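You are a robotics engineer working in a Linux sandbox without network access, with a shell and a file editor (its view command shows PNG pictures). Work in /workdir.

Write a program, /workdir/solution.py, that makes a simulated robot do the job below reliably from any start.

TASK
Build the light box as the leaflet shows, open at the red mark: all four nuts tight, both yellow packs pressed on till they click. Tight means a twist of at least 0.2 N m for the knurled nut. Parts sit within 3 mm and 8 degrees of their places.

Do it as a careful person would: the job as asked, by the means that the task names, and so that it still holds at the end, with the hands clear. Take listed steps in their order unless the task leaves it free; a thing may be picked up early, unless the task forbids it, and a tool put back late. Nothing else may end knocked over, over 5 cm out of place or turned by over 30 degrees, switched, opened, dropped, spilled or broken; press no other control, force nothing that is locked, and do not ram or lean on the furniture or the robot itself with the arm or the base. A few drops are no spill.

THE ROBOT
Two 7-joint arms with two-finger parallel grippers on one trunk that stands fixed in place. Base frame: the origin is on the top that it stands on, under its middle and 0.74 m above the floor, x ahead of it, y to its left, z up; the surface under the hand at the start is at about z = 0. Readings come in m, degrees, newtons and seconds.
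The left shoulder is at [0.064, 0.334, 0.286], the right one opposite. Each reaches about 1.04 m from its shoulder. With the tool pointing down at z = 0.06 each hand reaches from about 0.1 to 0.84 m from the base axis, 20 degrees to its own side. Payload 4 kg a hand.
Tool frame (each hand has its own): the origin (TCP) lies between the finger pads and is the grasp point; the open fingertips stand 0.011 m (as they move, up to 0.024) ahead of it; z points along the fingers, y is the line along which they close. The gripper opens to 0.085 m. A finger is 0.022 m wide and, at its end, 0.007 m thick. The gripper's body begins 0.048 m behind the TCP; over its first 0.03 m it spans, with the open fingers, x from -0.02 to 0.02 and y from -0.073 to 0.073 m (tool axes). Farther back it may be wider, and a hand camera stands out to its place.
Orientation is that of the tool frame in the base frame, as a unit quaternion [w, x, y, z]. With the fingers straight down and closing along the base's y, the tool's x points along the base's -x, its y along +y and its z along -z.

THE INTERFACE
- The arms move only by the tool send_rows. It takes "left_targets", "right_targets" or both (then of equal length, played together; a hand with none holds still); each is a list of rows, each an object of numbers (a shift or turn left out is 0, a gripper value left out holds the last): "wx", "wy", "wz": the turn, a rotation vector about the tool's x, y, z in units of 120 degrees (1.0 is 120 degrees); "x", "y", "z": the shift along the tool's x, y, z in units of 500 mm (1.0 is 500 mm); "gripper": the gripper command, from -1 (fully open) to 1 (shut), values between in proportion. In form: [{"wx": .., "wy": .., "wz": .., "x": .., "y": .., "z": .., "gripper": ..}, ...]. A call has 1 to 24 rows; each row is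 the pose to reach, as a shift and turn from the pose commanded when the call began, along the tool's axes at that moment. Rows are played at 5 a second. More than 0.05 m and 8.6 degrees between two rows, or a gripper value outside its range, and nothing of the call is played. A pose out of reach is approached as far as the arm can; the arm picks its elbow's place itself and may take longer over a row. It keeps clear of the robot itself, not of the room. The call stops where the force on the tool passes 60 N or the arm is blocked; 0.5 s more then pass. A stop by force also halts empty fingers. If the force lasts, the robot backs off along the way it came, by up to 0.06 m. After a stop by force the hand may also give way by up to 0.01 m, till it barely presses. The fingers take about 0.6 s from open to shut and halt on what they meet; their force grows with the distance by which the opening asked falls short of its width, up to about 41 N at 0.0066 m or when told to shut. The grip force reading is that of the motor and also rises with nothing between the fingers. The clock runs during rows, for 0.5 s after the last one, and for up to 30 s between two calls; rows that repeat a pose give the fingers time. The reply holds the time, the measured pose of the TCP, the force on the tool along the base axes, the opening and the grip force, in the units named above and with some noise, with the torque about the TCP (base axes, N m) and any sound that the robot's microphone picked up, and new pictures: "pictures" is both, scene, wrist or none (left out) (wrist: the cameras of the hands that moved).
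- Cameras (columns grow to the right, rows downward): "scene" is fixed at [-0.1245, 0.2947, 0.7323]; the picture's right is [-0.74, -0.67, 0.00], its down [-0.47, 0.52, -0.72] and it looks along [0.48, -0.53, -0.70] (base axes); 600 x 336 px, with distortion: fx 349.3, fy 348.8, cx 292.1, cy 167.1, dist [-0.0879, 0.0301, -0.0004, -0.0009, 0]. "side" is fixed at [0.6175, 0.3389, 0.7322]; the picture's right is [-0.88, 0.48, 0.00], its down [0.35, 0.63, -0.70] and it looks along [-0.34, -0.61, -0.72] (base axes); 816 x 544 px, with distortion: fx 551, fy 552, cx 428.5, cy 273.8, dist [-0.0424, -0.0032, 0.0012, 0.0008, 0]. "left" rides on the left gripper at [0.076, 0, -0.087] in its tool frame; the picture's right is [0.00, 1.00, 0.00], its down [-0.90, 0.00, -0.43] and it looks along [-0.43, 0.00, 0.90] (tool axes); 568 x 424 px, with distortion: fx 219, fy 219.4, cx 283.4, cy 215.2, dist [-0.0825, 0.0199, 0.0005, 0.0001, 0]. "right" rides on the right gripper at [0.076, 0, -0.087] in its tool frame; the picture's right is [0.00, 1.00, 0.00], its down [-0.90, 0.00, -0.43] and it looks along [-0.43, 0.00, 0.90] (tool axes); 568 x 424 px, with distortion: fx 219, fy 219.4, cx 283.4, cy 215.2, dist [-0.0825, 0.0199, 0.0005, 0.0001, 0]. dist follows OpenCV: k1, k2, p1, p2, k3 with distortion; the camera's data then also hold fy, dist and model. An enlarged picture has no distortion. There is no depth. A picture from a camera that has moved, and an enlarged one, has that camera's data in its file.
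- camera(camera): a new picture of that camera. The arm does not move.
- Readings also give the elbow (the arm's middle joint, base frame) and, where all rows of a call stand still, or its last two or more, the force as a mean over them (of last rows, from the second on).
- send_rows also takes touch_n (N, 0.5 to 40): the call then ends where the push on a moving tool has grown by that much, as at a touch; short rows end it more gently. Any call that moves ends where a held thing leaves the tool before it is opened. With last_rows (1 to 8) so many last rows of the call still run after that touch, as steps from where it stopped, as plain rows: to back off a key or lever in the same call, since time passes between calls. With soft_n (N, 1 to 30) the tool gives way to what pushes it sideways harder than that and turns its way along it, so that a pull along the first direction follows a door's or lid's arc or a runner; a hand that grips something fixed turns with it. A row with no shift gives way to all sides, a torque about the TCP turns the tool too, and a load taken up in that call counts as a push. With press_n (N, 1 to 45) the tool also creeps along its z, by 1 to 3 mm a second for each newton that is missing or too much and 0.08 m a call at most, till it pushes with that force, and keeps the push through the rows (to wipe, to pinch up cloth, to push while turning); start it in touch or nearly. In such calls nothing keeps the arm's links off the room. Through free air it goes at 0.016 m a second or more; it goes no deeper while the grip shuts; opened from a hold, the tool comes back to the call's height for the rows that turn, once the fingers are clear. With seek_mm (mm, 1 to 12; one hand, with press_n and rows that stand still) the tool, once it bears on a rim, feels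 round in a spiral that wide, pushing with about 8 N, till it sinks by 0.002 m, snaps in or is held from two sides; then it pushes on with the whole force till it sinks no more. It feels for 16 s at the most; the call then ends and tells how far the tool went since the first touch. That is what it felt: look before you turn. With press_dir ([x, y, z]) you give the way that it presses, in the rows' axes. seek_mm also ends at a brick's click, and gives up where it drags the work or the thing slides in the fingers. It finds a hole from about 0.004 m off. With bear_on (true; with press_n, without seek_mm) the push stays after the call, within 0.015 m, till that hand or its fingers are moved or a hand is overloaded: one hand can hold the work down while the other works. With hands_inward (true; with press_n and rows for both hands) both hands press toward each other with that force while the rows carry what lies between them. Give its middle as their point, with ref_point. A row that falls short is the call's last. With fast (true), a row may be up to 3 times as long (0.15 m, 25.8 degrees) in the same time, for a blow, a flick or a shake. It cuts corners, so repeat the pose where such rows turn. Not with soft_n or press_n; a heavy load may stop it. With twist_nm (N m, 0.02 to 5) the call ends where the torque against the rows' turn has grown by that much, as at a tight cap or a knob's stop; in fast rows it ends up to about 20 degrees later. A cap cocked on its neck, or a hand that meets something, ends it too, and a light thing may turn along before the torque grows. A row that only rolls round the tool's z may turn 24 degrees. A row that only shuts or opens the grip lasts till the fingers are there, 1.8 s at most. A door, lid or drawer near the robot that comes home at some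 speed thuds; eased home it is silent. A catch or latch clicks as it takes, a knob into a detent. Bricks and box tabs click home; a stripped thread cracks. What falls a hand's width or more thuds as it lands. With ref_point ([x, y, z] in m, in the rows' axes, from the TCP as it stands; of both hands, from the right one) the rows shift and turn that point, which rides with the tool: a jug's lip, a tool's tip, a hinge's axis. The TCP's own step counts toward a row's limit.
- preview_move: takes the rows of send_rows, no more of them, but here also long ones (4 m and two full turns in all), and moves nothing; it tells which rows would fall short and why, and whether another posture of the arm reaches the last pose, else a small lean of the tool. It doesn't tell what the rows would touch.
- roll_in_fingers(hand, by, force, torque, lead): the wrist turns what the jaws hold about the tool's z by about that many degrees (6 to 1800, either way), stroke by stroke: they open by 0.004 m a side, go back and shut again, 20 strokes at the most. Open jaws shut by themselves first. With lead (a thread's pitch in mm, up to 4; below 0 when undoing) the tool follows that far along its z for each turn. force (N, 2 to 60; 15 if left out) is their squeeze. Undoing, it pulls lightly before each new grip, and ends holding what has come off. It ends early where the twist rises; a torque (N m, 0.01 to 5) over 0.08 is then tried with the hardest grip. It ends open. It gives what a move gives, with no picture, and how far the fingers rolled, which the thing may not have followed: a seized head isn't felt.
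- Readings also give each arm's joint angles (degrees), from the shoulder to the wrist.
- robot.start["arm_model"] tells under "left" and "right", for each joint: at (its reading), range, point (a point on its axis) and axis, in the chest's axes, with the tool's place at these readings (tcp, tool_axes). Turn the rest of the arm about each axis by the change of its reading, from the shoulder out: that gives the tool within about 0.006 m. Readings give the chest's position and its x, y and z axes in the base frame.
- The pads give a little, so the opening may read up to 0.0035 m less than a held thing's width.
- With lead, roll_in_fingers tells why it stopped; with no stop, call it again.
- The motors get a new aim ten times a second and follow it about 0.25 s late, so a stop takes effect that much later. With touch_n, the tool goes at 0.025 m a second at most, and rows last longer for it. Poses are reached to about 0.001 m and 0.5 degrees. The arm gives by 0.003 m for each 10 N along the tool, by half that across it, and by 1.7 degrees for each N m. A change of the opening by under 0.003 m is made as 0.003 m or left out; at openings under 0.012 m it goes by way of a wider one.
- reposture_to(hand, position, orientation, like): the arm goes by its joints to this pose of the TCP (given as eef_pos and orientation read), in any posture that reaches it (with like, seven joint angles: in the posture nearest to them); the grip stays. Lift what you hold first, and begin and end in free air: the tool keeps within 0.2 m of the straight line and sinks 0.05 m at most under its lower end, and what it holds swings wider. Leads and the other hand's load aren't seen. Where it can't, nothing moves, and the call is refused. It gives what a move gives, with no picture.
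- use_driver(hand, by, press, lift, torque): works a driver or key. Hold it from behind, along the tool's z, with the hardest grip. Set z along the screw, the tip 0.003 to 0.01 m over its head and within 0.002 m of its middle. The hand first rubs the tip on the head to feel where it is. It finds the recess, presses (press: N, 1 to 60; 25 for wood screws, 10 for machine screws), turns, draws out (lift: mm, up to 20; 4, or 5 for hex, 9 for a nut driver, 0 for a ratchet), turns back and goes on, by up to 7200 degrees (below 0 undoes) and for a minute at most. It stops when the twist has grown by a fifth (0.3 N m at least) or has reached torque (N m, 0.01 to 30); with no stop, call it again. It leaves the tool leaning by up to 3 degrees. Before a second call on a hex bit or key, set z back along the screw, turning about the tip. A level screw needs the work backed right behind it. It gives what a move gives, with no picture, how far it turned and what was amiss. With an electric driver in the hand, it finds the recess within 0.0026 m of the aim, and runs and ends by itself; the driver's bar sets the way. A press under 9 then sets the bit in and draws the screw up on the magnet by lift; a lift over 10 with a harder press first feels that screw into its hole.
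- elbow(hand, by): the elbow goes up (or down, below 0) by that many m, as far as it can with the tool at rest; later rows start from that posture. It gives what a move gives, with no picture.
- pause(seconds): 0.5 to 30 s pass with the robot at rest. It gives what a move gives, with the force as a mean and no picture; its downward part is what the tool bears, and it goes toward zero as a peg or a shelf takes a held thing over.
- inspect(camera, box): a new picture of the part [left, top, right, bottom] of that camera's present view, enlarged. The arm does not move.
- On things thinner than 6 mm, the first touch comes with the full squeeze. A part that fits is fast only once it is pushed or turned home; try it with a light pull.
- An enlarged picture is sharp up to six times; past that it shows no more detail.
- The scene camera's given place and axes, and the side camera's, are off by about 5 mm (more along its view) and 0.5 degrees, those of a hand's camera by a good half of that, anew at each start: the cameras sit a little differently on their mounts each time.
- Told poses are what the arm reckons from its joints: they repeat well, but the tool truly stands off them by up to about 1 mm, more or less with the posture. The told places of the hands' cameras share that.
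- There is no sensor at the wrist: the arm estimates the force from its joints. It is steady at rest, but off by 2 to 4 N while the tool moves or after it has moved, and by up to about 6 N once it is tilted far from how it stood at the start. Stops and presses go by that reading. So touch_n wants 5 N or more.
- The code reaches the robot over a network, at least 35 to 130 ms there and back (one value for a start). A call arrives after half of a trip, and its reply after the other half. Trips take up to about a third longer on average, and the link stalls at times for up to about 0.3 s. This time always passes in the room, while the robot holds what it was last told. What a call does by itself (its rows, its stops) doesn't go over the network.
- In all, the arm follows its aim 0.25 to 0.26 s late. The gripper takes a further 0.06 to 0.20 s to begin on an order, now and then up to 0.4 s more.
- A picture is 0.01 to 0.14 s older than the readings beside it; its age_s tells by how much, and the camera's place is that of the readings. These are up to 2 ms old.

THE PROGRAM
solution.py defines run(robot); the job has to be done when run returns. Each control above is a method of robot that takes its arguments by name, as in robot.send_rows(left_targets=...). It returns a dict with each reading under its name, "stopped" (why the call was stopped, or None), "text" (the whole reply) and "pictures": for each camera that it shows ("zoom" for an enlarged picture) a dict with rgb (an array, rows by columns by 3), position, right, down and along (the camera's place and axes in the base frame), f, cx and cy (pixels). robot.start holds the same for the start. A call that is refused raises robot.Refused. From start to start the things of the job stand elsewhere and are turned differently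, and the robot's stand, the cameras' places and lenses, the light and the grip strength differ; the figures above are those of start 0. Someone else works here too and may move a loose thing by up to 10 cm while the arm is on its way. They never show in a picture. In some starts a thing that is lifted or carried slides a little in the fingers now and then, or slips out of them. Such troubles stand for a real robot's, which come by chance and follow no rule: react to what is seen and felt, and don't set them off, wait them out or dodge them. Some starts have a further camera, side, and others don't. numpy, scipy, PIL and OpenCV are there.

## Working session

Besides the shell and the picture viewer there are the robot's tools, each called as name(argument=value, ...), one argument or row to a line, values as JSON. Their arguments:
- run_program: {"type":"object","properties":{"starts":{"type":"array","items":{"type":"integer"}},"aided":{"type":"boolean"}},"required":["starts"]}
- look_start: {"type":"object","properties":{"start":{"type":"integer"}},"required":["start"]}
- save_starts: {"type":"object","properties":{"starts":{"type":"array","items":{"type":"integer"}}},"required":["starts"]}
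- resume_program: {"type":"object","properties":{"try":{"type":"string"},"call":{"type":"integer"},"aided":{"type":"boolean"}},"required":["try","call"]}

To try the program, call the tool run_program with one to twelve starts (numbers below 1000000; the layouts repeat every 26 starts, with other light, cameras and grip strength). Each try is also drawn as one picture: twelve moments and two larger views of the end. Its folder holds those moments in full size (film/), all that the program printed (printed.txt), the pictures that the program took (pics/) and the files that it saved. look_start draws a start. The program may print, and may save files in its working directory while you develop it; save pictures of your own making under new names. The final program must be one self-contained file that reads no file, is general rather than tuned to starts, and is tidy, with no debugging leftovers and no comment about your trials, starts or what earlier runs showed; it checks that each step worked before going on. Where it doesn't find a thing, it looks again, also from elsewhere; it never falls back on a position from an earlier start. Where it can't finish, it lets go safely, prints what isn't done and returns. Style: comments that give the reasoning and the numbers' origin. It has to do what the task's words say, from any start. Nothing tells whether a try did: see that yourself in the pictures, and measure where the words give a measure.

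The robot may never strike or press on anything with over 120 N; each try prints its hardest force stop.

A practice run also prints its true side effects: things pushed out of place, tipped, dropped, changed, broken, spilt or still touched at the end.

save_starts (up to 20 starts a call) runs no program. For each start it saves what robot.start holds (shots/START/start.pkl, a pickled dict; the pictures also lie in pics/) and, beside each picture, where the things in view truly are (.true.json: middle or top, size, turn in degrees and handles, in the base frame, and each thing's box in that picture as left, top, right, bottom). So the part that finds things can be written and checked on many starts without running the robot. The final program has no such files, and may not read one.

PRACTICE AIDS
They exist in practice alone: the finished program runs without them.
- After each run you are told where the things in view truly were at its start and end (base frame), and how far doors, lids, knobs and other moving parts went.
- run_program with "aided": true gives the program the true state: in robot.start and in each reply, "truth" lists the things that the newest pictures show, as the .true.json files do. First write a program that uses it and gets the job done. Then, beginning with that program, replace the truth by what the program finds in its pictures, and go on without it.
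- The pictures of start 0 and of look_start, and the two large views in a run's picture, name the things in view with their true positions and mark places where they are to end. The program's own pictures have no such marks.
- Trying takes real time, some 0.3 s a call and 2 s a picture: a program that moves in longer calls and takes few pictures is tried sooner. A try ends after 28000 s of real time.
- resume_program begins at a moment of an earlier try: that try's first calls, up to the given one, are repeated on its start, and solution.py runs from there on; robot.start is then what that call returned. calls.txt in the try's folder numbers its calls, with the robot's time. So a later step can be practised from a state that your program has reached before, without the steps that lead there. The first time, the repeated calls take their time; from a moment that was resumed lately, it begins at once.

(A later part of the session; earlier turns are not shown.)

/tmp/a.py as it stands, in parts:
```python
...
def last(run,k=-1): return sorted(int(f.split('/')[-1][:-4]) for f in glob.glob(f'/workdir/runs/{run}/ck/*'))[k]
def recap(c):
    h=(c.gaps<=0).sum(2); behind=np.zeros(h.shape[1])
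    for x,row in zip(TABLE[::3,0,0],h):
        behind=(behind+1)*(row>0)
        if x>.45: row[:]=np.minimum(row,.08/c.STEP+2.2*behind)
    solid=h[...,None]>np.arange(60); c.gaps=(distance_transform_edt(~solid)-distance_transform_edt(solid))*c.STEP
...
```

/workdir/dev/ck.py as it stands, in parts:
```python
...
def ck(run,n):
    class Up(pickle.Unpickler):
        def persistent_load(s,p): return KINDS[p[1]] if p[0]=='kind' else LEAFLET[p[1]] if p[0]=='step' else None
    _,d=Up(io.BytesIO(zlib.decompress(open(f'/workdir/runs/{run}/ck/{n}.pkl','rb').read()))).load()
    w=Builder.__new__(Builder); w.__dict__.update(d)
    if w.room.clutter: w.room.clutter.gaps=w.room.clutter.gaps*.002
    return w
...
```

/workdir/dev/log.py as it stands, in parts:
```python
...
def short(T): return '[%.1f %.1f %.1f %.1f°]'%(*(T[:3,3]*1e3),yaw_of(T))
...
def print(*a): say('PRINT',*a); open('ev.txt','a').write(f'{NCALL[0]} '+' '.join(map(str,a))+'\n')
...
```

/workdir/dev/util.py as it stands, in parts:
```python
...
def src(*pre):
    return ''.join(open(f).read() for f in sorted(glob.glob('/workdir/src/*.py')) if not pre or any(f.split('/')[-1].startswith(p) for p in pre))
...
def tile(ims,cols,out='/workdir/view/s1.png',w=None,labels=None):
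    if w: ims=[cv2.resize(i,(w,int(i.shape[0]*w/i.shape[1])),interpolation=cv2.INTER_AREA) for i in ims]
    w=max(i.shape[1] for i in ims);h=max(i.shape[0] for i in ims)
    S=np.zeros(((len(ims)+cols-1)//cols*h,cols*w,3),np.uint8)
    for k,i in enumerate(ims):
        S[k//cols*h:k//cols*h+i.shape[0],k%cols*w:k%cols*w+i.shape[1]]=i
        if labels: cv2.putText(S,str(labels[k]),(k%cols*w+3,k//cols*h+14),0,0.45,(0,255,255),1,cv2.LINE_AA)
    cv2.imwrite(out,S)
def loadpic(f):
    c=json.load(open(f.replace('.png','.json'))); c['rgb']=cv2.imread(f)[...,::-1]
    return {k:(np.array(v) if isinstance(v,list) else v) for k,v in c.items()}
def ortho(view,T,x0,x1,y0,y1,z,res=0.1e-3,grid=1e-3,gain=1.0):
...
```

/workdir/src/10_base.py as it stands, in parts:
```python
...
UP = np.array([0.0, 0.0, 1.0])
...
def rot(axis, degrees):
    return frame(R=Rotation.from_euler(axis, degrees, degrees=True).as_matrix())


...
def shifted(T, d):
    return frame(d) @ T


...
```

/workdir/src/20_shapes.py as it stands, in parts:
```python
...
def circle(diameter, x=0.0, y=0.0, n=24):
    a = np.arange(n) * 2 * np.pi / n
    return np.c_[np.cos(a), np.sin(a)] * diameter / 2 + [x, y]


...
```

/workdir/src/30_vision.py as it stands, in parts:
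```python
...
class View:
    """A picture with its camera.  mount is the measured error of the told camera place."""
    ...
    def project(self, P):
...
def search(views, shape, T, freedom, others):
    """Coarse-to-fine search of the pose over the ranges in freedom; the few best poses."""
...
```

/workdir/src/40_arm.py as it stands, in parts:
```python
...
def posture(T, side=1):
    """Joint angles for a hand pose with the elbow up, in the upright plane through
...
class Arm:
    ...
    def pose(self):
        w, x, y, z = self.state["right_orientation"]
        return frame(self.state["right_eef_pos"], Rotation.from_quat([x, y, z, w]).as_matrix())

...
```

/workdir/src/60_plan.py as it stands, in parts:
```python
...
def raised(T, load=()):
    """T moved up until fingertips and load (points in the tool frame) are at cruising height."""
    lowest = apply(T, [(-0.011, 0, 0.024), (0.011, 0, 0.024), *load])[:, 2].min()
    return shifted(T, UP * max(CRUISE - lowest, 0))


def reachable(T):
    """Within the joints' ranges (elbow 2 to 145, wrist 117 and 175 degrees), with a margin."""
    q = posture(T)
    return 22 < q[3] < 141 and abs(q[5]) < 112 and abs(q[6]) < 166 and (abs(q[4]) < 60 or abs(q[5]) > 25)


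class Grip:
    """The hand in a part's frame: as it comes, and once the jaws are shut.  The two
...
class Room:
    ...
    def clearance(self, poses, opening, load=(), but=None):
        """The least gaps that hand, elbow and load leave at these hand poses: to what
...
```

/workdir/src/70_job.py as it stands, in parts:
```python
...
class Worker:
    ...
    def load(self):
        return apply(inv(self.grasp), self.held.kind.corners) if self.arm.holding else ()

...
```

```bash
cd /workdir && cat src/80_build.py; cat dev/log.py; cat dev/ck.py; cat /tmp/a.py; cat build.sh
```

```text
# ---------------------------------------------------------------- building

class Step:
    """One part of the leaflet.  entry is the height at which it meets its guide; it
    counts as in place if it stops less than slack above its place (in the base's frame)."""

    def __init__(self, kind, place, entry, slack):
        self.kind, self.place, self.entry, self.slack = kind, place, entry, slack * MM


# The red mark is on the base's -y side.  A nut meets its thread 6.6 mm above its place,
# a pack its contacts 2.4 mm above; each slack is well under what a part on a rim would show.
LEAFLET = ([Step(PUCK, flat(0, 0, RECESS_FLOOR, 0), PLATE, 3)]
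           + [Step(POST, flat(x, y, PLATE, 0), ROD_TOP, 32) for x, y in RODS]
           + [Step(BACKDROP, flat(0, 0.065, PLATE, 0), POST_TOP, 30)]
           + [Step(DIFFUSER, flat(x, 0, PLATE, 90), POST_TOP, 30) for x in (0.09, -0.09)]
           + [Step(RAIL, flat(x, 0, POST_TOP, 90), ROD_TOP, 9) for x in (0.09, -0.09)]
           + [Step(BAR, flat(0, y, RAIL_TOP, 0), ROD_TOP, 9) for y in (0.065, -0.065)]
           + [Step(NUT, flat(x, y, BAR_TOP, 0), ROD_TOP, 9) for x, y in RODS]
           + [Step(PACK, flat(0, y, BAR_TOP, 0), BAR_TOP + 4 * MM, 5.5) for y in (0.065, -0.065)])
THREAD = 6.6 * MM
MARK = np.c_[rectangle(12 * MM, 2 * MM, 0, -0.074), [PLATE] * 4]


class Builder(Worker):
    """Works through the leaflet."""

    def __init__(self, robot):
        super().__init__(robot)
        self.todo, self.surveys, self.clicked = list(LEAFLET), 0, False

    def overlook(self):
        """Pictures of the whole work place, each time from somewhat other places."""
        room, aside = self.room, circle(0.05, n=5)[2 * self.surveys % 5] * (self.surveys > 0)
        self.surveys += 1
        views = []
        if self.wood is None:
            self.travel(hand_pose([0.42, -0.17, 0.35], 0))
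            views.append(self.look())
            self.wood = wood_tint(views[0])
            room.wall = Clutter(views, self.wood, []).wall
        right, middle, left = room.wall + 0.15, room.wall + 0.42, min(room.wall + 0.66, 0.08)
        for place in ((0.45, right), (0.45, middle), (0.42, left), (0.22, left), (0.22, middle), (0.22, right)):
            # Close to the shoulder the elbow swings back, where it may meet the wall.
            poses = [hand_pose([*(place + aside + [ahead, 0]), 0.35], 0) for ahead in np.arange(5) * 0.025]
            self.travel(max(poses, key=lambda T: min(room.clearance([T], self.arm.opening, self.load())[0], 0.015)))
            views.append(self.look())
        return views

    def find_base(self, views):
        """The plate looks the same from both ends; the red mark tells them apart
        at first, and later the way that it stood before."""
        room = self.room
        guesses = sightings(views, self.wood, BASE, 0, [], 3) + ([] if room.base is None else [room.base])
        if room.base is not None:
            guesses = [T @ rot("z", 180 * (T[:3, 0] @ room.base[:3, 0] < 0)) for T in guesses]
        found = max((fit(views, room.box(), T, on_table(6 * MM, 3)) for T in guesses), key=lambda f: f.quality, default=Fit(None))
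        if found.quality < 0.5:
            raise Trouble("the base isn't in sight")
        if room.base is None:
            ends = [found.pose, found.pose @ rot("z", 180)]
            red = [colour_at(views, self.wood, "mark", apply(T, MARK)) for T in ends]
            if max(red) < 3 * min(red) + 0.02:
                raise Trouble("the red mark can't be made out")
            found.pose = ends[np.argmax(red)]
        room.base = found.pose

    def survey(self):
        """Find the base, the parts that are still to go in, and what else stands around."""
        room, views = self.room, self.overlook()
        self.find_base(views)
        if not self.calibrated:
            self.calibrate()
        for view in views:
            view.mount = self.mount
        known = [Thing(BASE, room.base)] + [Thing(t.kind, room.base @ t.pose) for t in room.built]
        room.loose = []
        # Tall things first, since they hide the low ones.
        for kind in (POST, BACKDROP, DIFFUSER, RAIL, BAR, PUCK, PACK, NUT):
            if self.wanted(kind):
                room.loose += detect(views, self.wood, kind, self.wanted(kind), known + room.loose)
        room.clutter = Clutter(views, self.wood, room.bodies())
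        room.wall = room.clutter.wall

    def wanted(self, kind):
        return sum(step.kind is kind for step in self.todo)

    def fetch(self, step):
        """Take up the handiest part for this step; returns its place, turned to suit the hand."""
        room, kind = self.room, step.kind
        things = [t for t in room.loose if t.kind is kind]
        if not things:
            raise Trouble(f"no loose {kind.name} is in sight")
        _, plan, thing = min((room.plan(t, [room.base @ step.place]) + (t,) for t in things), key=lambda option: option[0])
        if plan is None:
            self.bring_out(thing)
            _, plan = room.plan(thing, [room.base @ step.place])
        if plan is None:
            raise Trouble(f"the hand can't bring the {kind.name} to its place")
        grip, thing.pose, target = plan
        self.take(thing, grip)
        return inv(room.base) @ target

    def bring_out(self, thing):
        """Move a part from a tight corner to open table, in whatever grip it allows."""
        skews = (0, 15, -15, 30, -30, 45, -45) if thing.kind in (RAIL, BAR, PACK) and thing.pose[2, 3] < 5 * MM else (0,)
        _, plan = self.room.plan(thing, list(islice(self.room.free_spots(thing), 8)), skews)
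        if plan is None or thing.kind in PANELS:
            raise Trouble(f"the hand can't get at the {thing.kind.name}")
        grip, thing.pose, target = plan
        self.take(thing, grip)
        self.set_down(target)

    def guide(self, kind, place):
        """What leads the part to its place: the recess, the bar, or the rod or post at the camera's end.
        Returns its shape, its pose on the base, points that the camera must see, and its play."""
        if kind is PUCK:
            return RECESS, frame(), RECESS.points[::6, 0], on_table(3 * MM)
        if kind is PACK:
            return BAR.shape, shifted(place, -UP * BAR.height), PACK.corners[::2] * 1.2 + UP * BAR.height, on_table(3 * MM, 1)
        end = apply(place, self.grasp[:3, 0] * [kind.length / 2, 0, 0])
        x, y = min(RODS, key=lambda rod: np.linalg.norm(rod - end[:2]))
        if kind in PANELS:
            return POST.shape, frame((x, y, PLATE)), POST.corners[1::2], on_table(2 * MM, 3)
        tip = Solid(rectangle(8 * MM, 8 * MM), max(place[2, 3], POST_TOP), ROD_TOP)
        return rods_shape([(0, 0)]), frame((x, y, 0)), tip.corners, on_table(2 * MM)

    def sight(self, kind, place):
        """Hover with the part and measure both it and its guide; returns the hand's pose for the seated part.
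        One camera sees both from one spot, so most of its error drops out."""
        room = self.room
        shape, at, points, play = self.guide(kind, place)
        hand = raised(room.base @ place @ self.grasp, self.load())

        def merit(T):
            free = reachable(T) and room.clearance([T], self.arm.opening, self.load())[0] > 5 * MM
            return free, self.foresee(T).shows(apply(room.base @ at, points)).sum()

        # Stand no farther back or aside than it takes to see past the held part.
        steps = [(0, 0), (12, 0), (25, 0), (40, 0)] + [(back, side) for back in (0, 25) for side in (25, -25, 45, -45)]
        self.travel(max((shifted(hand, upright(hand)[:3, :2] @ [-back, side] * MM) for back, side in steps), key=merit))
        self.gauge()
        found = fit([self.look()], room.box(), room.base, on_table(6 * MM, 2))
        if found.quality < 0.4:
            raise Trouble("the base isn't where it was")
        room.base = found.pose
        guess = room.base @ at
        others = [(s, T) for s, T in room.bodies() if s is not BASE.shape and (s is not shape or apart(T, guess) > 5 * MM)]
        found = fit([self.look(apply(guess, points), 10)], shape, guess, play, others)
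        return shifted(room.base @ place, (found.pose - guess)[:3, 3] * (found.quality > 0.5)) @ self.grasp

    def lower(self, step, seat):
        """Down toward the seat, by touch; whether the part got there.  If not, the hand is back above the guide."""
        arm = self.arm
        entry = shifted(seat, UP * (step.entry - step.place[2, 3]))
        if arm.pose[2, 3] > entry[2, 3] + 0.012:
            arm.move(shifted(entry, UP * (arm.aim[2, 3] - entry[2, 3])), 0.015)
            if arm.move(shifted(entry, UP * 0.02), 0.02, touch_n=12):
                raise Trouble(f"the {step.kind.name} met something above its place")
        caught = arm.move(shifted(entry, UP * 0.004), 0.008, touch_n=8) or arm.move(shifted(entry, -UP * 0.005), MM, touch_n=5)
        # Once it is in its guide, friction may stop it on the way, so try a little harder.
        for force in () if caught else (8, 12, 16):
            if arm.pose[2, 3] > seat[2, 3] + step.slack:
                arm.move(shifted(seat, -UP * 0.002), 0.003, touch_n=force)
        # A panel that stops short has slid in the jaws, or has pivoted and stands askew in its grooves.
        short = arm.pose[2, 3] - seat[2, 3]
        if short < step.slack and (short < 6 * MM or step.kind not in PANELS or self.spot(step)):
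            return True
        arm.move(shifted(arm.aim, UP * (entry[2, 3] + 0.008 - arm.aim[2, 3])), 0.005)
        if step.kind in PANELS and not caught:
            raise Trouble(f"the {step.kind.name} went into its grooves askew")
        return False

    def insert(self, step, place):
        """Guides leave about a millimetre of play.  If the part lands on a rim, measure
        again, since it may have slid in the jaws, and then feel round that far."""
        ring = circle(2.6 * MM, n=6)[[0, 3, 1, 4, 2, 5]]
        for offsets in ([(0, 0)], [(0, 0), *ring]):
            seat = self.sight(step.kind, place)
            if any(self.lower(step, shifted(seat, (x, y, 0))) for x, y in offsets):
                return
        raise Trouble(f"the {step.kind.name} doesn't go into its place")

    def spot(self, step):
        """The part of this step if the hand camera, from above its place, sees it there; else None."""
        room, kind = self.room, step.kind
        T = shifted(room.base @ step.place, UP * THREAD * (kind is NUT))
        view = self.look(apply(T, kind.corners), 14, at_held=True)
        found = fit([view], kind.shape, T, on_table(2 * MM, 0 if kind.round else 1) + [(Z, 3 * MM)], room.bodies())
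        colour = colour_at([view], self.wood, kind.name, apply(found.pose, kind.skin), room.bodies())
        self.seen = found.quality, colour
        # The empty recess has the puck's outline, and the bare bar has edges like a pack's.
        least_edges, least_colour = {PUCK: (0.5, 0.1), PACK: (0.4, 0.22), RAIL: (0.75, 0), BACKDROP: (0.75, 0)}.get(kind, (0.6, 0))
        return Thing(kind, found.pose) if found.quality > least_edges and colour >= least_colour else None

    def left_in_place(self, step):
        """After a mishap: a part that is missing from the table may have stayed in its place or slid into it."""
        if sum(t.kind is step.kind for t in self.room.loose) >= self.wanted(step.kind):
            return None
        p = (self.room.base @ step.place)[:3, 3]
        self.arm.grip(0.05)
        self.travel(hand_pose(p, azimuth(p)))
        return self.spot(step)

    def press_home(self):
        """Push the held pack on until it clicks, with 50 N at most."""
        arm = self.arm
        arm.heard = ""
        # The arm gives 3 mm for each 10 N, so each row adds under 7 N.
        for _ in range(12):
            if "snap" in arm.heard or arm.force > 46 or arm.play([shifted(arm.aim, -UP * 0.002)]):
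                break
        arm.play([shifted(arm.aim, UP * arm.force * 0.3 * MM)])
        # A pack that stands a light pull is home even if its click went unheard.
        self.clicked = "snap" in arm.heard or arm.move(shifted(arm.pose, UP * 0.008), MM, touch_n=6)
        if not self.clicked:
            raise Trouble("the pack didn't click")

    def tighten(self, nut):
        """Run a nut down its thread (1 mm pitch, six turns) with an upright hand centred on it.  The wrist's
        torque reading is coarse, so ask for well over 0.2 N m and take a stop only when it repeats."""
        arm, p = self.arm, nut.pose[:3, 3]
        nut.pose, grip = flat(*p, azimuth(p)), Grip(NUT)
        grip.coming = shifted(grip.coming, UP * 0.002)
        self.reach_for(nut, grip)
        stops = 0
        for _ in range(9):
            stopped = arm.call("roll_in_fingers", hand="right", by=720, lead=1.0, torque=0.38, force=25)
            stops = stops + 1 if stopped and "torque" in stopped else 0
            if stops == 2 or stopped and not stops:
                break
        self.rise()
        if stops < 2:
            raise Trouble("the nut didn't get tight")

    def build(self, step, unsure):
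        room, kind = self.room, step.kind
        part = self.left_in_place(step) if unsure else None
        if part and kind is PACK and not self.clicked:
            room.loose, part = [t for t in room.loose if t.kind is not PACK] + [part], None
        if part is None:
            self.insert(step, self.fetch(step))
            if kind is PACK:
                self.press_home()
            self.release()
            part = self.spot(step)
            if part is None:
                raise Trouble(f"the {kind.name} isn't seen in its place")
        if kind is NUT:
            self.tighten(part)
        room.built.append(Thing(kind, step.place))
        self.clicked = False

    def put_back(self):
        """Empty the hand: where the part came from, or else on open table."""
        if self.arm.holding:
            try:
                self.set_down(self.held.pose)
            except Dropped:
                raise
            except Trouble:
                for T in islice(self.room.free_spots(self.held), 1):
                    self.set_down(T)

    def work(self):
        if not self.surveys:
            self.arm.reposture(hand_pose([0.3, 0.55, 0.36], 40), "left")
        failures, unsure = 0, not self.surveys
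        while self.todo and failures < 5:
            try:
                if unsure:
                    self.put_back()
                    self.survey()
                self.build(self.todo[0], unsure)
            except Trouble as trouble:
                print(f"{self.todo[0].kind.name}: {trouble}")
                failures, unsure = failures + 1, True
            else:
                self.todo.pop(0)
                failures, unsure = 0, False


def run(robot):
    builder = Builder(robot)
    builder.work()

# ---- development harness
import pickle,time,os,base64,zlib,sys,traceback
HARD={}; NFIT=[0]; NCALL=[0]; TRUTH=[None]; W=[None]; CLOCK=[0]
def say(*a): open('log.txt','a').write(' '.join(str(np.round(x,4)) if isinstance(x,(float,np.ndarray)) else str(x) for x in a)+'\n')
def mm(v): return '('+' '.join('%.1f'%x for x in np.r_[v[:3]*1e3,np.degrees(v[3:])])+')'
def short(T): return '[%.1f %.1f %.1f %.1f°]'%(*(T[:3,3]*1e3),yaw_of(T))
_print=print
def print(*a): say('PRINT',*a); open('ev.txt','a').write(f'{NCALL[0]} '+' '.join(map(str,a))+'\n')
def overlay_pic(tag,view,shape,pose,others,q):
    n=NFIT[0]; NFIT[0]+=1
    im=np.ascontiguousarray(np.clip(view.rgb[...,::-1],0,255).astype(np.uint8))
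    uv,_,_=outline_in(view,shape,pose,np.eye(6)[:1],others)
    for u,v in uv: cv2.circle(im,(int(u*8),int(v*8)),7,(255,0,255),-1,cv2.LINE_AA,3)
    os.makedirs('fits',exist_ok=True); cv2.putText(im,f'{n} {tag} {q:.2f}',(4,18),0,.6,(0,255,255),2); cv2.imwrite(f'fits/{n:03d}.jpg',im,[1,80])
    return n,len(uv)
_fit=fit
def fit(views,shape,T,freedom,others=()):
    f=_fit(views,shape,T,freedom,others); fr=sys._getframe(1); who=fr.f_code.co_name
    if who=='rated': who=fr.f_back.f_code.co_name
    if who not in('detect','<genexpr>'):
        n,c=overlay_pic(who,views[0],shape,f.pose,others,f.quality)
        say('  FIT',n,who,'pic',getattr(views[0],'number',None),'q %.2f n %d'%(f.quality,c),mm(untwist(inv(T)@f.pose)))
    return f
class Spy:
    def __init__(s,robot): s.r=robot; s.start=robot.start; s.Refused=robot.Refused
    def __getattr__(s,c):
        def call(**k):
            NCALL[0]+=1
            try: t=getattr(s.r,c)(**k)
            except s.Refused as e: say(NCALL[0],c,'REFUSED',e); raise
            CLOCK[0]=t.get('clock',CLOCK[0])
            if c in('camera','inspect','preview_move'):
                TRUTH[0]=t.get('truth')
                for p in t['pictures'].values(): p['number']=NCALL[0]
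                return t
            rows=k.get('right_targets',[])
            o=' '.join(f'{a}={round(b,4) if isinstance(b,float) else b}' for a,b in k.items() if a not in('right_targets','like','position','orientation','hand'))
            if rows and 'gripper' in rows[0]: o+='grip %.2f'%rows[0]['gripper']
            known=('eef_pos','orientation','contact_force','wrist_torque','grip_width','grip_force','joint angles','elbow')
            extra=' | '.join(l for l in t['text'].split('\n') if not l.startswith(tuple(h+'_'+q for h in('left','right') for q in known)+('chest','clock','stopped','right joints allow','head pan','left_mean','right_mean','hardest','stops so','left joints allow')) and l!=t['stopped'])
            for l in t['text'].split('\n'):
                if l.startswith(('hardest','stops so')) and HARD.get(l[:5])!=l: HARD[l[:5]]=l; extra+=' !! '+l
            say(NCALL[0],c[:4],len(rows),o,'t',t['clock'],'p',' '.join('%.1f'%(x*1e3) for x in t['right_eef_pos']),'F',t['right_contact_force'],'w %.1f'%(t['right_grip_width']*1e3),t['right_grip_force'],(t['stopped'] or '')[:90],extra,*([t['right_wrist_torque'],t['right_joint angles'][6]] if c[:4]=='roll' else []))
            return t
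        return call
_vi=View.__init__
def _init(s,picture,*a,**k): _vi(s,picture,*a,**k); s.number=picture.get('number')
View.__init__=_init
KINDS={k.name:k for k in globals().values() if isinstance(k,Kind)}
class Pk(pickle.Pickler):
    def persistent_id(s,o):
        if isinstance(o,Kind): return ('kind',o.name)
        if isinstance(o,Step): return ('step',LEAFLET.index(o))
        if isinstance(o,Spy): return ('spy',0)
    def reducer_override(s,o):
        if isinstance(o,type) and o.__name__ in globals() and globals()[o.__name__] is o: return (eval,(f'__import__("builtins").G[{o.__name__!r}]',))
        return NotImplemented
import builtins,io; builtins.G=globals()
def save(w,name):
    rgb=w.wide.rgb; w.wide.rgb=None; st=w.arm.state; w.arm.state={}; cl=w.room.clutter
    if cl: g=cl.gaps; cl.gaps=np.int8(np.clip(g/.002,-100,100))
    b=io.BytesIO(); Pk(b).dump((NCALL[0],w.__dict__)); w.wide.rgb=rgb; w.arm.state=st
    if cl: cl.gaps=g
    os.makedirs('ck',exist_ok=True); open(f'ck/{NCALL[0]}.pkl','wb').write(zlib.compress(b.getvalue())); say('CHECKPOINT',NCALL[0],name)
def make(robot):
    spy=Spy(robot)
    if 'RESUME' not in globals(): return Builder(spy)
    class Up(pickle.Unpickler):
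        def persistent_load(s,p): return KINDS[p[1]] if p[0]=='kind' else LEAFLET[p[1]] if p[0]=='step' else spy
    NCALL[0],d=Up(io.BytesIO(zlib.decompress(base64.b64decode(RESUME)))).load()
    r=robot.pause(seconds=.5); r2=robot.camera(camera='right'); NCALL[0]+=2
    spy.start={**robot.start,**r,'pictures':r2['pictures']}
    w=Builder(spy); w.__dict__.update(d); w.arm.state=dict(spy.start)
    if w.room.clutter: w.room.clutter.gaps=w.room.clutter.gaps*.002
    return w
def after(cls,name,fn,before=None):
    old=getattr(cls,name)
    def new(s,*a,**k):
        if before: before(s,*a)
        r=old(s,*a,**k)
        if fn: fn(s,r,*a)
        return r
    setattr(cls,name,new)
after(Builder,'build',None,lambda w,step,*a:save(w,'STEP %d %s'%(LEAFLET.index(step),step.kind.name)))
after(Builder,'survey',lambda w,r:say('SURVEY base',short(w.room.base),'wall %.3f'%w.room.wall,'mount',mm(untwist(w.mount)),*[t.kind.name+short(t.pose) for t in w.room.loose]))
after(Worker,'take',None,lambda w,t,g:say('TAKE',t.kind.name,short(t.pose),'lean %.0f'%lean_of(g.shut),'at',mm(g.shut[:3,3]),'turn %.0f %.0f'%(yaw_of(g.shut),yaw_of(g.coming))))
def near_truth(p):
    c=[(np.linalg.norm(t['centre']-p),i,t) for i,t in enumerate(TRUTH[0] or []) if t['name']!='light box base']
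    if c and min(c)[0]<.04: t=min(c)[2]; return 'TRUE-EST',mm(t['centre']-p),'tilt',t['tilt']
    return ()
after(Worker,'gauge',lambda w,r:say('  GAUGE',mm(untwist(w.taken@inv(w.grasp))),*near_truth(apply(w.arm.pose@inv(w.grasp),UP*w.held.kind.height/2))))
after(Builder,'spot',lambda w,r,step:say('SPOT',sys._getframe(2).f_code.co_name,step.kind.name,np.round(w.seen,2),*near_truth(apply(w.room.base@step.place,UP*step.kind.height/2))))
after(Builder,'lower',lambda w,r,step,seat:say('LOWER',step.kind.name,r,mm(w.arm.pose[:3,3]-seat[:3,3])))
def odd(w,views):
    if 'truth' not in w.arm.robot.start: return
    for t in w.arm.robot.r.camera(camera='scene')['truth']:
        if t['tilt']>6: say('ODD',t); open('ev.txt','a').write(f"   odd {t['name']} tilt {t['tilt']} {t['centre']}\n")
    NCALL[0]+=1
    pickle.dump(([{k:v for k,v in x.__dict__.items() if k not in('rgb','blockers','_slopes')}|{'rgb':np.uint8(x.rgb),'hand':x.blockers[0][1]} for x in views],w.arm.opening),open(f'views{NCALL[0]}.pkl','wb'))
after(Builder,'overlook',odd)
def score(robot):
    if 'truth' not in robot.start: return ''
    seen={}
    for cam in('scene','right'):
        for t in robot.camera(camera=cam)['truth']: seen[(t['name'],*t['centre'])]=t
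    b=[t for t in seen.values() if t['name']=='light box base']
    if not b: return 'nobase'
    B=flat(*b[0]['centre'][:2],0,b[0]['yaw'])
    for t in seen.values(): say('END',t['name'],mm(apply(inv(B),t['centre'])),'yaw',round(wrap(t['yaw']-b[0]['yaw'])),'tilt',t['tilt'],t['foot_top_z'],{k:v for k,v in t.items() if k not in('name','centre','size','yaw','tilt','foot_top_z')} or '')
def run(robot):
    w=W[0]=make(robot)
    try: (main if 'main' in globals() else Builder.work)(w)
    except Exception: say(traceback.format_exc()); _print('CRASH',traceback.format_exc()[-300:])
    score(robot)
    _print('left',len(w.todo),'calls',NCALL[0],'t',CLOCK[0],'events',len(open('ev.txt').readlines()) if os.path.exists('ev.txt') else 0)

exec(open('/workdir/dev/util.py').read()); exec(src()); exec(open('/workdir/dev/log.py').read().replace("def say(*a): open('log.txt','a').write(","def say(*a): sys.stdout.write("))
print=_print
def ck(run,n):
    class Up(pickle.Unpickler):
        def persistent_load(s,p): return KINDS[p[1]] if p[0]=='kind' else LEAFLET[p[1]] if p[0]=='step' else None
    _,d=Up(io.BytesIO(zlib.decompress(open(f'/workdir/runs/{run}/ck/{n}.pkl','rb').read()))).load()
    w=Builder.__new__(Builder); w.__dict__.update(d)
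    if w.room.clutter: w.room.clutter.gaps=w.room.clutter.gaps*.002
    return w
def heights(w):
    h=(w.room.clutter.gaps<=0).sum(2); im=cv2.applyColorMap(np.uint8(h*4),cv2.COLORMAP_TURBO); im[h==0]=0
    return cv2.resize(im[::-1,::-1],None,fx=3,fy=3,interpolation=0)
exec(open('/workdir/dev/ck.py').read())
def last(run,k=-1): return sorted(int(f.split('/')[-1][:-4]) for f in glob.glob(f'/workdir/runs/{run}/ck/*'))[k]
def recap(c):
    h=(c.gaps<=0).sum(2); behind=np.zeros(h.shape[1])
    for x,row in zip(TABLE[::3,0,0],h):
        behind=(behind+1)*(row>0)
        if x>.45: row[:]=np.minimum(row,.08/c.STEP+2.2*behind)
    solid=h[...,None]>np.arange(60); c.gaps=(distance_transform_edt(~solid)-distance_transform_edt(solid))*c.STEP
class A:
    holding=None; opening=.034
    def reposture(s,T): print('    via',short(T)); s.aim=T
    def move(s,T,*a): s.aim=T
for run,k in (('023_start9',-1),('023_start10',-1),('023_start13',-1),('023_start2',-2),('023_start0',-2)):
    w=ck(run,last(run,k)); r=w.room; recap(r.clutter); aim=w.arm.aim; print(run,short(aim))
    for t in r.loose:
        if t.kind is not w.todo[0].kind: continue
        goal=r.base@w.todo[0].place; t0=time.time(); c,p=r.plan(t,[goal])
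        if p is None: c,p=r.plan(t,list(islice(r.free_spots(t),8)),(0,15,-15,30,-30,45,-45))
        print('  ',short(t.pose),'cost %.1f'%c,p and ('lean %.0f turn %.0f/%.0f open %.0f'%(lean_of(p[0].shut),yaw_of(p[0].shut),yaw_of(p[0].coming),p[0].opening*1e3),short(p[2])),'%.1fs'%(time.time()-t0))
        if p:
            w.arm=A(); w.arm.aim=aim
            try: w.travel(p[1]@p[0].coming); w.travel(p[2]@p[0].shut)
            except Trouble as e: print('   ',e)
#!/bin/bash
# build.sh [dev files...] : src/*.py + the given files -> solution.py
cat /workdir/src/*.py "$@" > /workdir/solution.py && python -m py_compile /workdir/solution.py
```

```bash
cd /workdir && cat > /tmp/b.py <<'EOF'
exec(open('/tmp/a.py').read().split('for run,k in')[0])
w=ck('023_start2',last('023_start2',-2)); r=w.room; recap(r.clutter)
print(r.wall,[ (t.kind.name,short(t.pose)) for t in r.loose])
t=[t for t in r.loose if t.pose[1,3]<-.59][0]
kind=t.kind
for skew in (0,30,-30):
  for where in kind.grips:
    if skew and where[1]: continue
    for lean in range(-48,49,12):
        g=Grip(kind,lean,*where,skew)
        out=[]
        for turn in (0,180):
            S=t.pose@rot('z',turn); low=S@g.coming; high=raised(low,g.load)
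            way=[shifted(low,UP*z) for z in np.arange(0,high[2,3]-low[2,3]+.02,.02)]
            out.append('%d%d %6.1f %6.1f j7 %4.0f'%(reachable(low),reachable(high),*(np.array(r.clearance(way,g.opening,(),but=t))*1e3),posture(low)[6]))
        print(skew,where,lean,g.fits,out)
EOF
python /tmp/b.py; cat dev/layouts.txt | head -30; cat dev/ed.py
```

```text
-0.6339999999999999 [('pack', '[264.7 -608.9 0.0 110.2°]')]
0 (0, 0) -48 True ['00 -252.3 -227.3 j7  174', '00    7.4   29.9 j7  -40']
0 (0, 0) -36 True ['00 -204.8 -192.6 j7  173', '00    2.7   23.9 j7  -18']
0 (0, 0) -24 True ['00 -149.4 -133.6 j7  172', '01  -24.7    2.5 j7   -4']
0 (0, 0) -12 True ['00  -88.5  -67.0 j7  170', '01  -50.9  -31.5 j7   64']
0 (0, 0) 0 True ['11  -41.1  -15.5 j7  164', '11  -74.9  -58.0 j7  -16']
0 (0, 0) 12 True ['01  -15.3    6.0 j7 -116', '11 -101.3  -78.0 j7  -10']
0 (0, 0) 24 True ['01    6.8   21.6 j7  176', '11 -149.4 -133.6 j7   -8']
0 (0, 0) 36 True ['00    7.0   29.9 j7  162', '11 -204.8 -192.6 j7   -7']
0 (0, 0) 48 True ['00    7.4   29.9 j7  140', '11 -252.3 -227.3 j7   -6']
0 (0, 90) -48 True ['11  -25.7  -20.0 j7 -162', '01 -107.8 -110.0 j7  173']
0 (0, 90) -36 True ['11  -29.3  -26.0 j7 -158', '11  -90.4  -92.0 j7  165']
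0 (0, 90) -24 True ['11  -33.6  -26.0 j7 -151', '11  -70.3  -68.0 j7  150']
0 (0, 90) -12 True ['11  -38.2  -31.0 j7 -136', '11  -49.6  -44.0 j7  120']
0 (0, 90) 0 True ['11  -47.4  -38.5 j7 -106', '11  -43.1  -22.5 j7   74']
0 (0, 90) 12 True ['11  -60.4  -60.0 j7  -60', '11  -38.2  -31.0 j7   44']
0 (0, 90) 24 True ['11  -72.1  -72.0 j7  -30', '11  -33.6  -26.0 j7   29']
0 (0, 90) 36 True ['11  -90.4  -92.0 j7  -15', '11  -29.3  -26.0 j7   22']
0 (0, 90) 48 True ['11 -107.8 -110.0 j7   -7', '11  -25.7  -20.0 j7   18']
30 (0, 0) -48 True ['00 -180.0 -176.0 j7 -175', '00 -183.1 -186.0 j7   39']
30 (0, 0) -36 True ['00 -147.6 -140.0 j7 -174', '00  -78.1   -2.0 j7   16']
30 (0, 0) -24 True ['00 -109.8 -104.0 j7 -173', '01  -16.2   -8.0 j7    4']
30 (0, 0) -12 True ['00  -68.3  -62.0 j7 -172', '01  -34.1  -29.0 j7  -61']
30 (0, 0) 0 True ['00  -32.1  -20.0 j7 -166', '11  -59.3  -47.0 j7   14']
30 (0, 0) 12 True ['01  -22.9  -20.0 j7  119', '11  -84.0  -78.0 j7    8']
30 (0, 0) 24 True ['01  -14.1   -8.0 j7 -176', '11 -109.8 -104.0 j7    7']
30 (0, 0) 36 True ['00  -78.1   -2.0 j7 -164', '11 -147.6 -140.0 j7    6']
30 (0, 0) 48 True ['00 -183.1 -186.0 j7 -141', '11 -180.0 -176.0 j7    5']
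-30 (0, 0) -48 True ['11 -263.6 -207.8 j7  165', '01   12.1   26.0 j7  -21']
-30 (0, 0) -36 True ['11 -213.7 -183.2 j7  163', '01    2.7   20.0 j7   -9']
-30 (0, 0) -24 True ['11 -155.6 -128.2 j7  159', '01  -26.0    1.7 j7   12']
-30 (0, 0) -12 True ['11  -91.7  -62.0 j7  152', '11  -53.6  -17.0 j7 -109']
-30 (0, 0) 0 True ['11  -41.7  -12.0 j7  134', '11  -78.7  -47.0 j7  -46']
-30 (0, 0) 12 True ['11  -14.5    9.9 j7   71', '11 -101.3  -73.7 j7  -28']
-30 (0, 0) 24 True ['01    9.5   20.0 j7 -168', '11 -155.6 -128.2 j7  -21']
-30 (0, 0) 36 True ['01   10.4   20.0 j7  171', '11 -213.7 -183.2 j7  -17']
-30 (0, 0) 48 True ['01   12.1   26.0 j7  159', '11 -263.6 -207.8 j7  -15']
== start 0 L [0.3748, -0.0294, 0.3495] R [0.276, -0.3679, 0.2898] chest [0.0, -0.0001, 0.2857] ['scene', 'right', 'left', 'side']
   backdrop panel 0.478,0.052,0.059 y-78 [0.164, 0.003, 0.108]
   diffuser panel 0.400,0.035,0.059 y-78 | 0.439,0.043,0.059 y-78 [0.114, 0.003, 0.108]
   grooved post 0.420,-0.524,0.065 y-92 | 0.422,-0.454,0.065 y-92 | 0.484,-0.526,0.065 y-92 | 0.486,-0.456,0.065 y-92 [0.024, 0.024, 0.11]
   knurled nut 0.207,-0.362,0.008 y105 | 0.248,-0.434,0.008 y54 | 0.269,-0.382,0.008 y88 [0.027, 0.026, 0.016]
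   light bar 0.152,-0.117,0.008 y86 | 0.298,-0.238,0.020 y-91 [0.204, 0.024, 0.016]
   light box base 0.426,-0.219,0.078 y-93 [0.21, 0.16, 0.156]
   sample puck 0.318,-0.583,0.012 y-4 [0.05, 0.05, 0.024]
   top rail 0.232,0.046,0.016 y-82 | 0.287,0.054,0.016 y-82 [0.154, 0.024, 0.008]
== start 1 L [0.5435, -0.0036, 0.3081] R [0.3796, -0.4992, 0.3073] chest [-0.0, 0.0002, 0.2858] ['scene', 'right', 'left', 'side']
   backdrop panel 0.496,0.018,0.059 y-86 [0.164, 0.003, 0.108]
   diffuser panel 0.416,0.013,0.059 y-86 | 0.456,0.015,0.059 y-86 [0.114, 0.003, 0.108]
   grooved post 0.408,-0.490,0.065 y-90 | 0.408,-0.420,0.065 y-90 | 0.472,-0.490,0.065 y-90 | 0.472,-0.420,0.065 y-90 [0.024, 0.024, 0.11]
   knurled nut 0.143,-0.374,0.008 y174 | 0.196,-0.423,0.008 y-49 | 0.255,-0.363,0.008 y-104 [0.027, 0.026, 0.016]
   light bar 0.212,-0.214,0.020 y-69 | 0.263,-0.195,0.020 y-69 [0.204, 0.024, 0.016]
   light box base 0.414,-0.236,0.078 y-87 [0.21, 0.16, 0.156]
   sample puck 0.598,-0.515,0.012 y-166 [0.05, 0.05, 0.024]
   top rail 0.253,0.055,0.016 y-90 | 0.309,0.054,0.016 y-90 [0.154, 0.024, 0.008]
== start 2 L [0.5366, -0.0866, 0.2968] R [0.4744, -0.5161, 0.279] chest [0.0001, 0.0, 0.2858] ['scene', 'right', 'left', 'side']
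   backdrop panel 0.468,0.004,0.059 y-87 [0.164, 0.003, 0.108]
   diffuser panel 0.388,0.000,0.059 y-87 | 0.428,0.002,0.059 y-87 [0.114, 0.003, 0.108]
   grooved post 0.415,-0.467,0.065 y-103 | 0.430,-0.399,0.065 y-103 | 0.477,-0.481,0.065 y-103 | 0.492,-0.413,0.065 y-103 [0.024, 0.024, 0.11]
   knurled nut 0.222,-0.394,0.008 y129 | 0.274,-0.414,0.008 y87 | 0.288,-0.359,0.008 y-35 [0.027, 0.026, 0.016]
   light bar 0.154,-0.452,0.008 y-81 | 0.171,-0.139,0.008 y81 [0.204, 0.024, 0.016]
   light box base 0.424,-0.240,0.078 y84 [0.21, 0.16, 0.156]
   sample puck 0.346,-0.577,0.012 y-131 [0.05, 0.05, 0.024]
   top rail 0.258,0.006,0.016 y-97 | 0.314,0.000,0.016 y-97 [0.154, 0.024, 0.008]
== start 3 L [0.5424, -0.0335, 0.2967] R [0.3981, -0.4847, 0.2685] chest [0.0001, 0.0, 0.2858] ['scene', 'right', 'left', 'side']
   backdrop panel 0.481,0.014,0.059 y-102 [0.164, 0.003, 0.108]
   diffuser panel 0.403,0.031,0.059 y-102 | 0.442,0.022,0.059 y-102 [0.114, 0.003, 0.108]
def sub(p,a,b):
    p='/workdir/'+p; s=open(p).read(); assert s.count(a)==1,(p,a,s.count(a)); open(p,'w').write(s.replace(a,b))
def between(p,a,b,new):
    p='/workdir/'+p; s=open(p).read(); assert s.count(a)==1,(p,a,s.count(a)); i=s.index(a); j=s.index(b,i) if b else len(s); open(p,'w').write(s[:i]+new+s[j:])
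```

```bash
cd /workdir && nproc && grep -h SURVEY runs/02[23]*/log.txt | python -c "
import sys,re
seen=set()
for l in sys.stdin:
    wall=re.search(r'wall (\S+)',l).group(1)
    k=re.findall(r'(pack|light bar|nut|puck)\[(\S+) (\S+) \S+ (\S+)°\]',l)
    if len(k)==9: print(wall,' '.join('%s(%.0f %.0f %.0f)'%(a[0]+a[-1],float(b),float(c),float(d)) for a,b,c,d in k))
" | awk '!s[$1]++'; python - <<'EOF'
import pickle
d=pickle.load(open('/workdir/shots/0/start.pkl','rb'))
for j in d['arm_model']['right']['joints'] if 'joints' in d['arm_model']['right'] else d['arm_model']['right']: print(j)
EOF
grep -h "joints allow" runs/0*/calls.txt | head -2
```

```text
2
-0.640 lr(299 -238 89) lr(153 -117 86) pk(318 -583 0) pk(58 -471 10) pk(470 -384 163) nt(249 -435 0) nt(363 -481 0) nt(270 -382 0) nt(208 -362 0)
-0.436 lr(238 -4 86) lr(292 -8 86) pk(507 -387 0) pk(327 -247 121) pk(118 -252 122) nt(77 -116 0) nt(271 -218 0) nt(200 -239 0) nt(191 -178 0)
-0.736 lr(226 -463 1) lr(233 -310 91) pk(300 -682 0) pk(105 -606 74) pk(357 -502 93) nt(237 -519 0) nt(307 -507 0) nt(113 -520 0) nt(299 -602 0)
-0.634 lr(172 -138 81) lr(154 -451 99) pk(345 -576 0) pk(264 -609 110) pk(354 -436 86) nt(222 -393 0) nt(265 -465 0) nt(274 -413 0) nt(289 -359 0)
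at
range
point
axis
slides
tcp
tool_axes
```

```bash
cd /workdir && python - <<'EOF'
import pickle
d=pickle.load(open('/workdir/shots/0/start.pkl','rb'))
print(d['arm_model']['right']['range'])
EOF
grep -n "SURVEY\|PRINT\|TAKE pack" runs/023_start2/log.txt | cut -c1-220; ls runs/023_start2 runs/023_start2/pics | head -40; cat dev/util.py
```

```text
[[-175.0, 175.0], [-126.0, 126.0], [-175.0, 175.0], [2.0, 145.0], [-175.0, 175.0], [-117.0, 117.0], [-175.0, 175.0]]
17:SURVEY base [424.1 -239.6 0.0 83.7°] wall -0.634 mount (1.3 2.6 -1.2 -0.1 -0.0 -0.0) post[491.5 -412.7 10.0 77.2°] post[429.4 -398.2 10.0 77.2°] post[413.5 -466.4 10.0 76.9°] post[475.9 -480.9 10.0 77.0°] backdrop[470
309:PRINT rail: the part slipped out of the jaws
319:SURVEY base [424.6 -239.8 0.0 84.1°] wall -0.634 mount (1.3 2.6 -1.2 -0.1 -0.0 -0.0) rail[313.8 -0.9 12.0 82.7°] rail[258.4 7.0 12.0 81.3°] light bar[172.0 -138.6 0.0 80.9°] light bar[153.2 -451.5 0.0 98.6°] pack[264
645:TAKE pack [354.2 -435.9 0.0 -94.9°] lean -0 at (-0.0 0.0 27.0)
686:PRINT pack: the hand can't get at the pack
695:SURVEY base [425.0 -240.6 0.0 84.2°] wall -0.634 mount (1.3 2.6 -1.2 -0.1 -0.0 -0.0) pack[264.5 -608.7 0.0 110.7°]
runs/023_start2:
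calls.txt
ck
ev.txt
film
film.png
fits
log.txt
pics
printed.txt
solution.py

runs/023_start2/pics:
000_left.json
000_left.png
000_right.json
000_right.png
000_scene.json
000_scene.png
000_side.json
000_side.png
005_right.json
005_right.png
007_right.json
007_right.png
010_right.json
010_right.png
012_right.json
012_right.png
014_right.json
014_right.png
017_right.json
017_right.png
019_right.json
019_right.png
022_zoom.json
022_zoom.png
025_zoom.json
025_zoom.png
028_zoom.json
import pickle,sys,glob,time,json
import numpy as np,cv2
np.set_printoptions(precision=2,suppress=True,linewidth=200)
def src(*pre):
    return ''.join(open(f).read() for f in sorted(glob.glob('/workdir/src/*.py')) if not pre or any(f.split('/')[-1].startswith(p) for p in pre))
def draw(view,items,scale=1,crop=False):
    im=np.clip(view.rgb[...,::-1],0,255).astype(np.uint8); im=cv2.resize(im,None,fx=scale,fy=scale,interpolation=cv2.INTER_CUBIC)
    for shape,T,col in items:
        uv,n,J=outline_in(view,shape,T,np.eye(6)[:1],[])
        for u,v in (uv+0.5)*scale-0.5: cv2.circle(im,(int(round(u*8)),int(round(v*8))),6,col,-1,cv2.LINE_AA,3)
    return im
def tile(ims,cols,out='/workdir/view/s1.png',w=None,labels=None):
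    if w: ims=[cv2.resize(i,(w,int(i.shape[0]*w/i.shape[1])),interpolation=cv2.INTER_AREA) for i in ims]
    w=max(i.shape[1] for i in ims);h=max(i.shape[0] for i in ims)
    S=np.zeros(((len(ims)+cols-1)//cols*h,cols*w,3),np.uint8)
    for k,i in enumerate(ims):
        S[k//cols*h:k//cols*h+i.shape[0],k%cols*w:k%cols*w+i.shape[1]]=i
        if labels: cv2.putText(S,str(labels[k]),(k%cols*w+3,k//cols*h+14),0,0.45,(0,255,255),1,cv2.LINE_AA)
    cv2.imwrite(out,S)
def loadpic(f):
    c=json.load(open(f.replace('.png','.json'))); c['rgb']=cv2.imread(f)[...,::-1]
    return {k:(np.array(v) if isinstance(v,list) else v) for k,v in c.items()}
def ortho(view,T,x0,x1,y0,y1,z,res=0.1e-3,grid=1e-3,gain=1.0):
    xs=np.arange(x0,x1,res);ys=np.arange(y1,y0,-res)
    P=np.stack(list(np.meshgrid(xs,ys))+[np.full((len(ys),len(xs)),z)],-1)
    im=np.clip(sample(view.rgb,view.project(apply(T,P)))[...,::-1]*gain,0,255).astype(np.uint8).copy()
    for x in np.arange(np.ceil(x0/grid),x1/grid):
        u=int(round((x*grid-x0)/res)); big=int(x)%5==0
        cv2.line(im,(u,0),(u,12 if big else 5),(0,255,255),1)
        if big: cv2.putText(im,'%g'%(x*grid*1e3),(u+2,22),0,.35,(0,255,255),1)
    for y in np.arange(np.ceil(y0/grid),y1/grid):
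        v=int(round((y1-y*grid)/res)); big=int(y)%5==0
        cv2.line(im,(0,v),(12 if big else 5,v),(0,255,255),1)
        if big: cv2.putText(im,'%g'%(y*grid*1e3),(14,v+4),0,.35,(0,255,255),1)
    return im
def fitdims(views,make,p0,names=None,reach=(6,4,3,2,2)):
    """make(p)->list of (shape,T)"""
    p=np.array(p0,float)
    for r in reach:
        A=[];b=[]
        items=make(p); alts=[make(p+np.eye(len(p))[k]*1e-2) for k in range(len(p))]
        for v in views:
            for i,(sh,T) in enumerate(items):
                P,al,f1,f2=np.moveaxis(sh.points,1,0); ray=unit(apply(inv(T),v.pose[:3,3])-P)
                keep=(np.maximum((f1*ray).sum(1),(f2*ray).sum(1))>0.02)&(np.abs((al*ray).sum(1))<0.985)
                keep&=v.shows(apply(T,P),[(s,S,-0.6e-3) for s,S in items])
                if not keep.any(): continue
                uv=v.project(apply(T,P[keep])); t=unit(v.project(apply(T,P[keep]+al[keep]*1e-4))-uv); n=t[:,::-1]*[1,-1]
                J=np.stack([((v.project(apply(a[i][1],a[i][0].points[keep,0]))-uv)*n).sum(1)/1e-2 for a in alts],1)
                o,f=nearest_edges(v,uv,n,r); A.append(J[f]);b.append(o[f])
        A=np.concatenate(A);b=np.concatenate(b);m=np.zeros(len(p))
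        for _ in range(5):
            w=1/(1+((b-A@m)/(0.3*r))**2)**2; m=np.linalg.solve((A.T*w)@A+np.eye(len(p))*0.05,(A.T*w)@b)
        p+=m
    print(dict(zip(names.split(),np.round(p,2).tolist())),'n',len(b),'med',round(float(np.median(np.abs(b-A@m))),2))
    return p
```

```bash
cd /workdir && cat > /tmp/c.py <<'EOF'
exec(open('/workdir/dev/util.py').read()); exec(src())
ims=[]
for n in (7,19):
    v=View(loadpic(f'/workdir/runs/023_start2/pics/{n:03d}_right.png'))
    im=cv2.resize(np.uint8(v.rgb[...,::-1]),None,fx=1.5,fy=1.5)
    for y,c in((-0.634,(0,0,255)),(-0.66,(0,255,0))):
        for u,w in v.project(np.array([(x,y,0) for x in np.arange(0,.7,.01)]))*1.5: cv2.circle(im,(int(u),int(w)),1,c,-1)
    ims.append(im)
tile(ims,2)
EOF
python /tmp/c.py
```

```text
(no output)
```

View /workdir/view/s1.png

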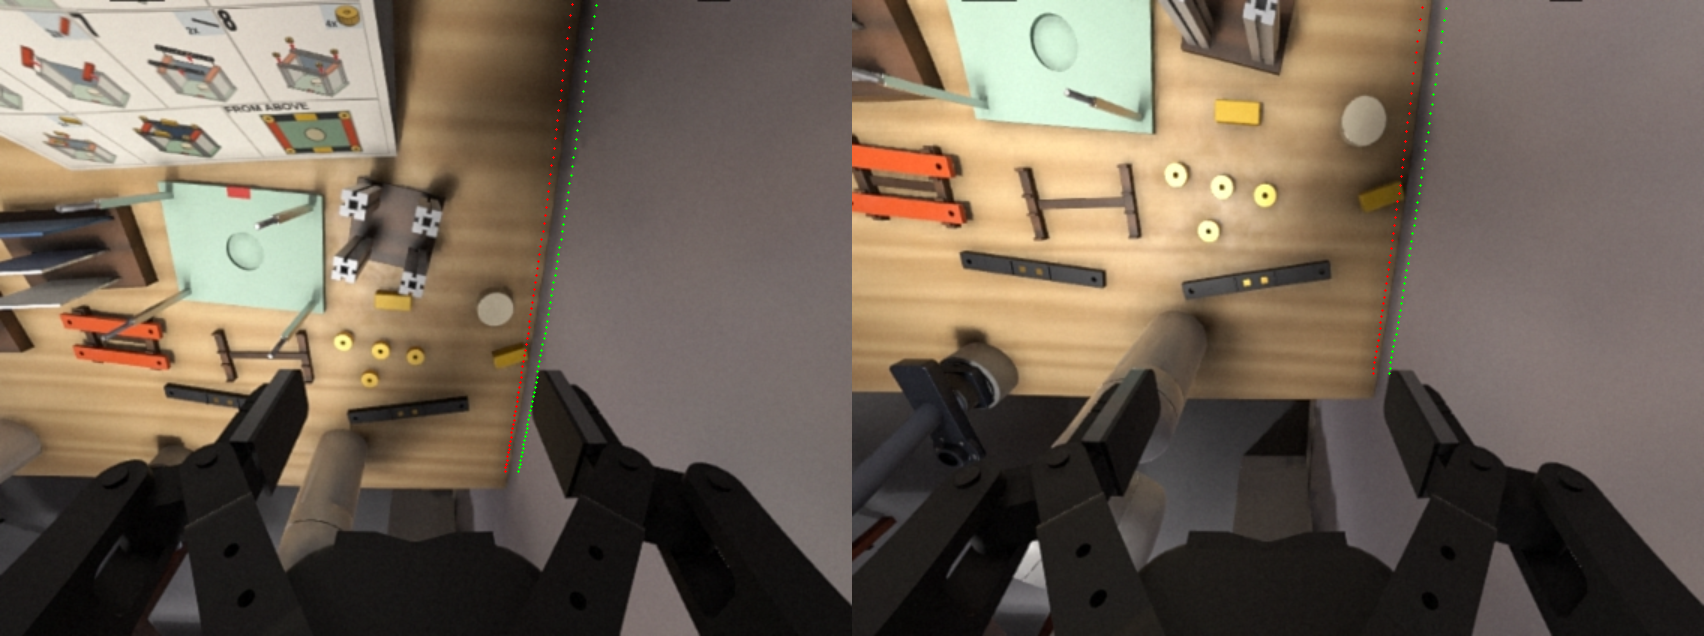

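```bash
cd /workdir && cat > /tmp/c.py <<'EOF'
exec(open('/workdir/dev/util.py').read()); exec(src())
import re
ims=[]
for s in (0,2,5,9,10,12):
    wall=float(re.search(r'wall (\S+)',open(f'/workdir/runs/023_start{s}/log.txt').read()).group(1))
    fs=[f for f in sorted(glob.glob(f'/workdir/runs/023_start{s}/pics/0[012]*_right.png'))]
    v=View(loadpic(fs[-1])); print(s,wall,v.pose[:3,3])
    ims.append(ortho(v,np.eye(4),-0.7,0.1,wall-0.2,wall+0.1,-0.74,res=2e-3,grid=1e-2,gain=1.8))
    cv2.line(ims[-1],(0,50),(60,50),(0,0,255),1)
tile(ims,3)
EOF
python /tmp/c.py; grep -il wall runs/02[23]*/printed.txt; grep -h -i "wall" runs/022*/log.txt runs/022*/printed.txt| grep -v SURVEY | cut -c1-400 | head
```

```text
0 -0.64 [ 0.3  -0.48  0.44]
2 -0.634 [ 0.3  -0.48  0.44]
5 -0.436 [ 0.4  -0.29  0.43]
9 -0.436 [ 0.4  -0.28  0.44]
10 -0.436 [ 0.4  -0.29  0.44]
12 -0.736 [ 0.3  -0.54  0.44]
```

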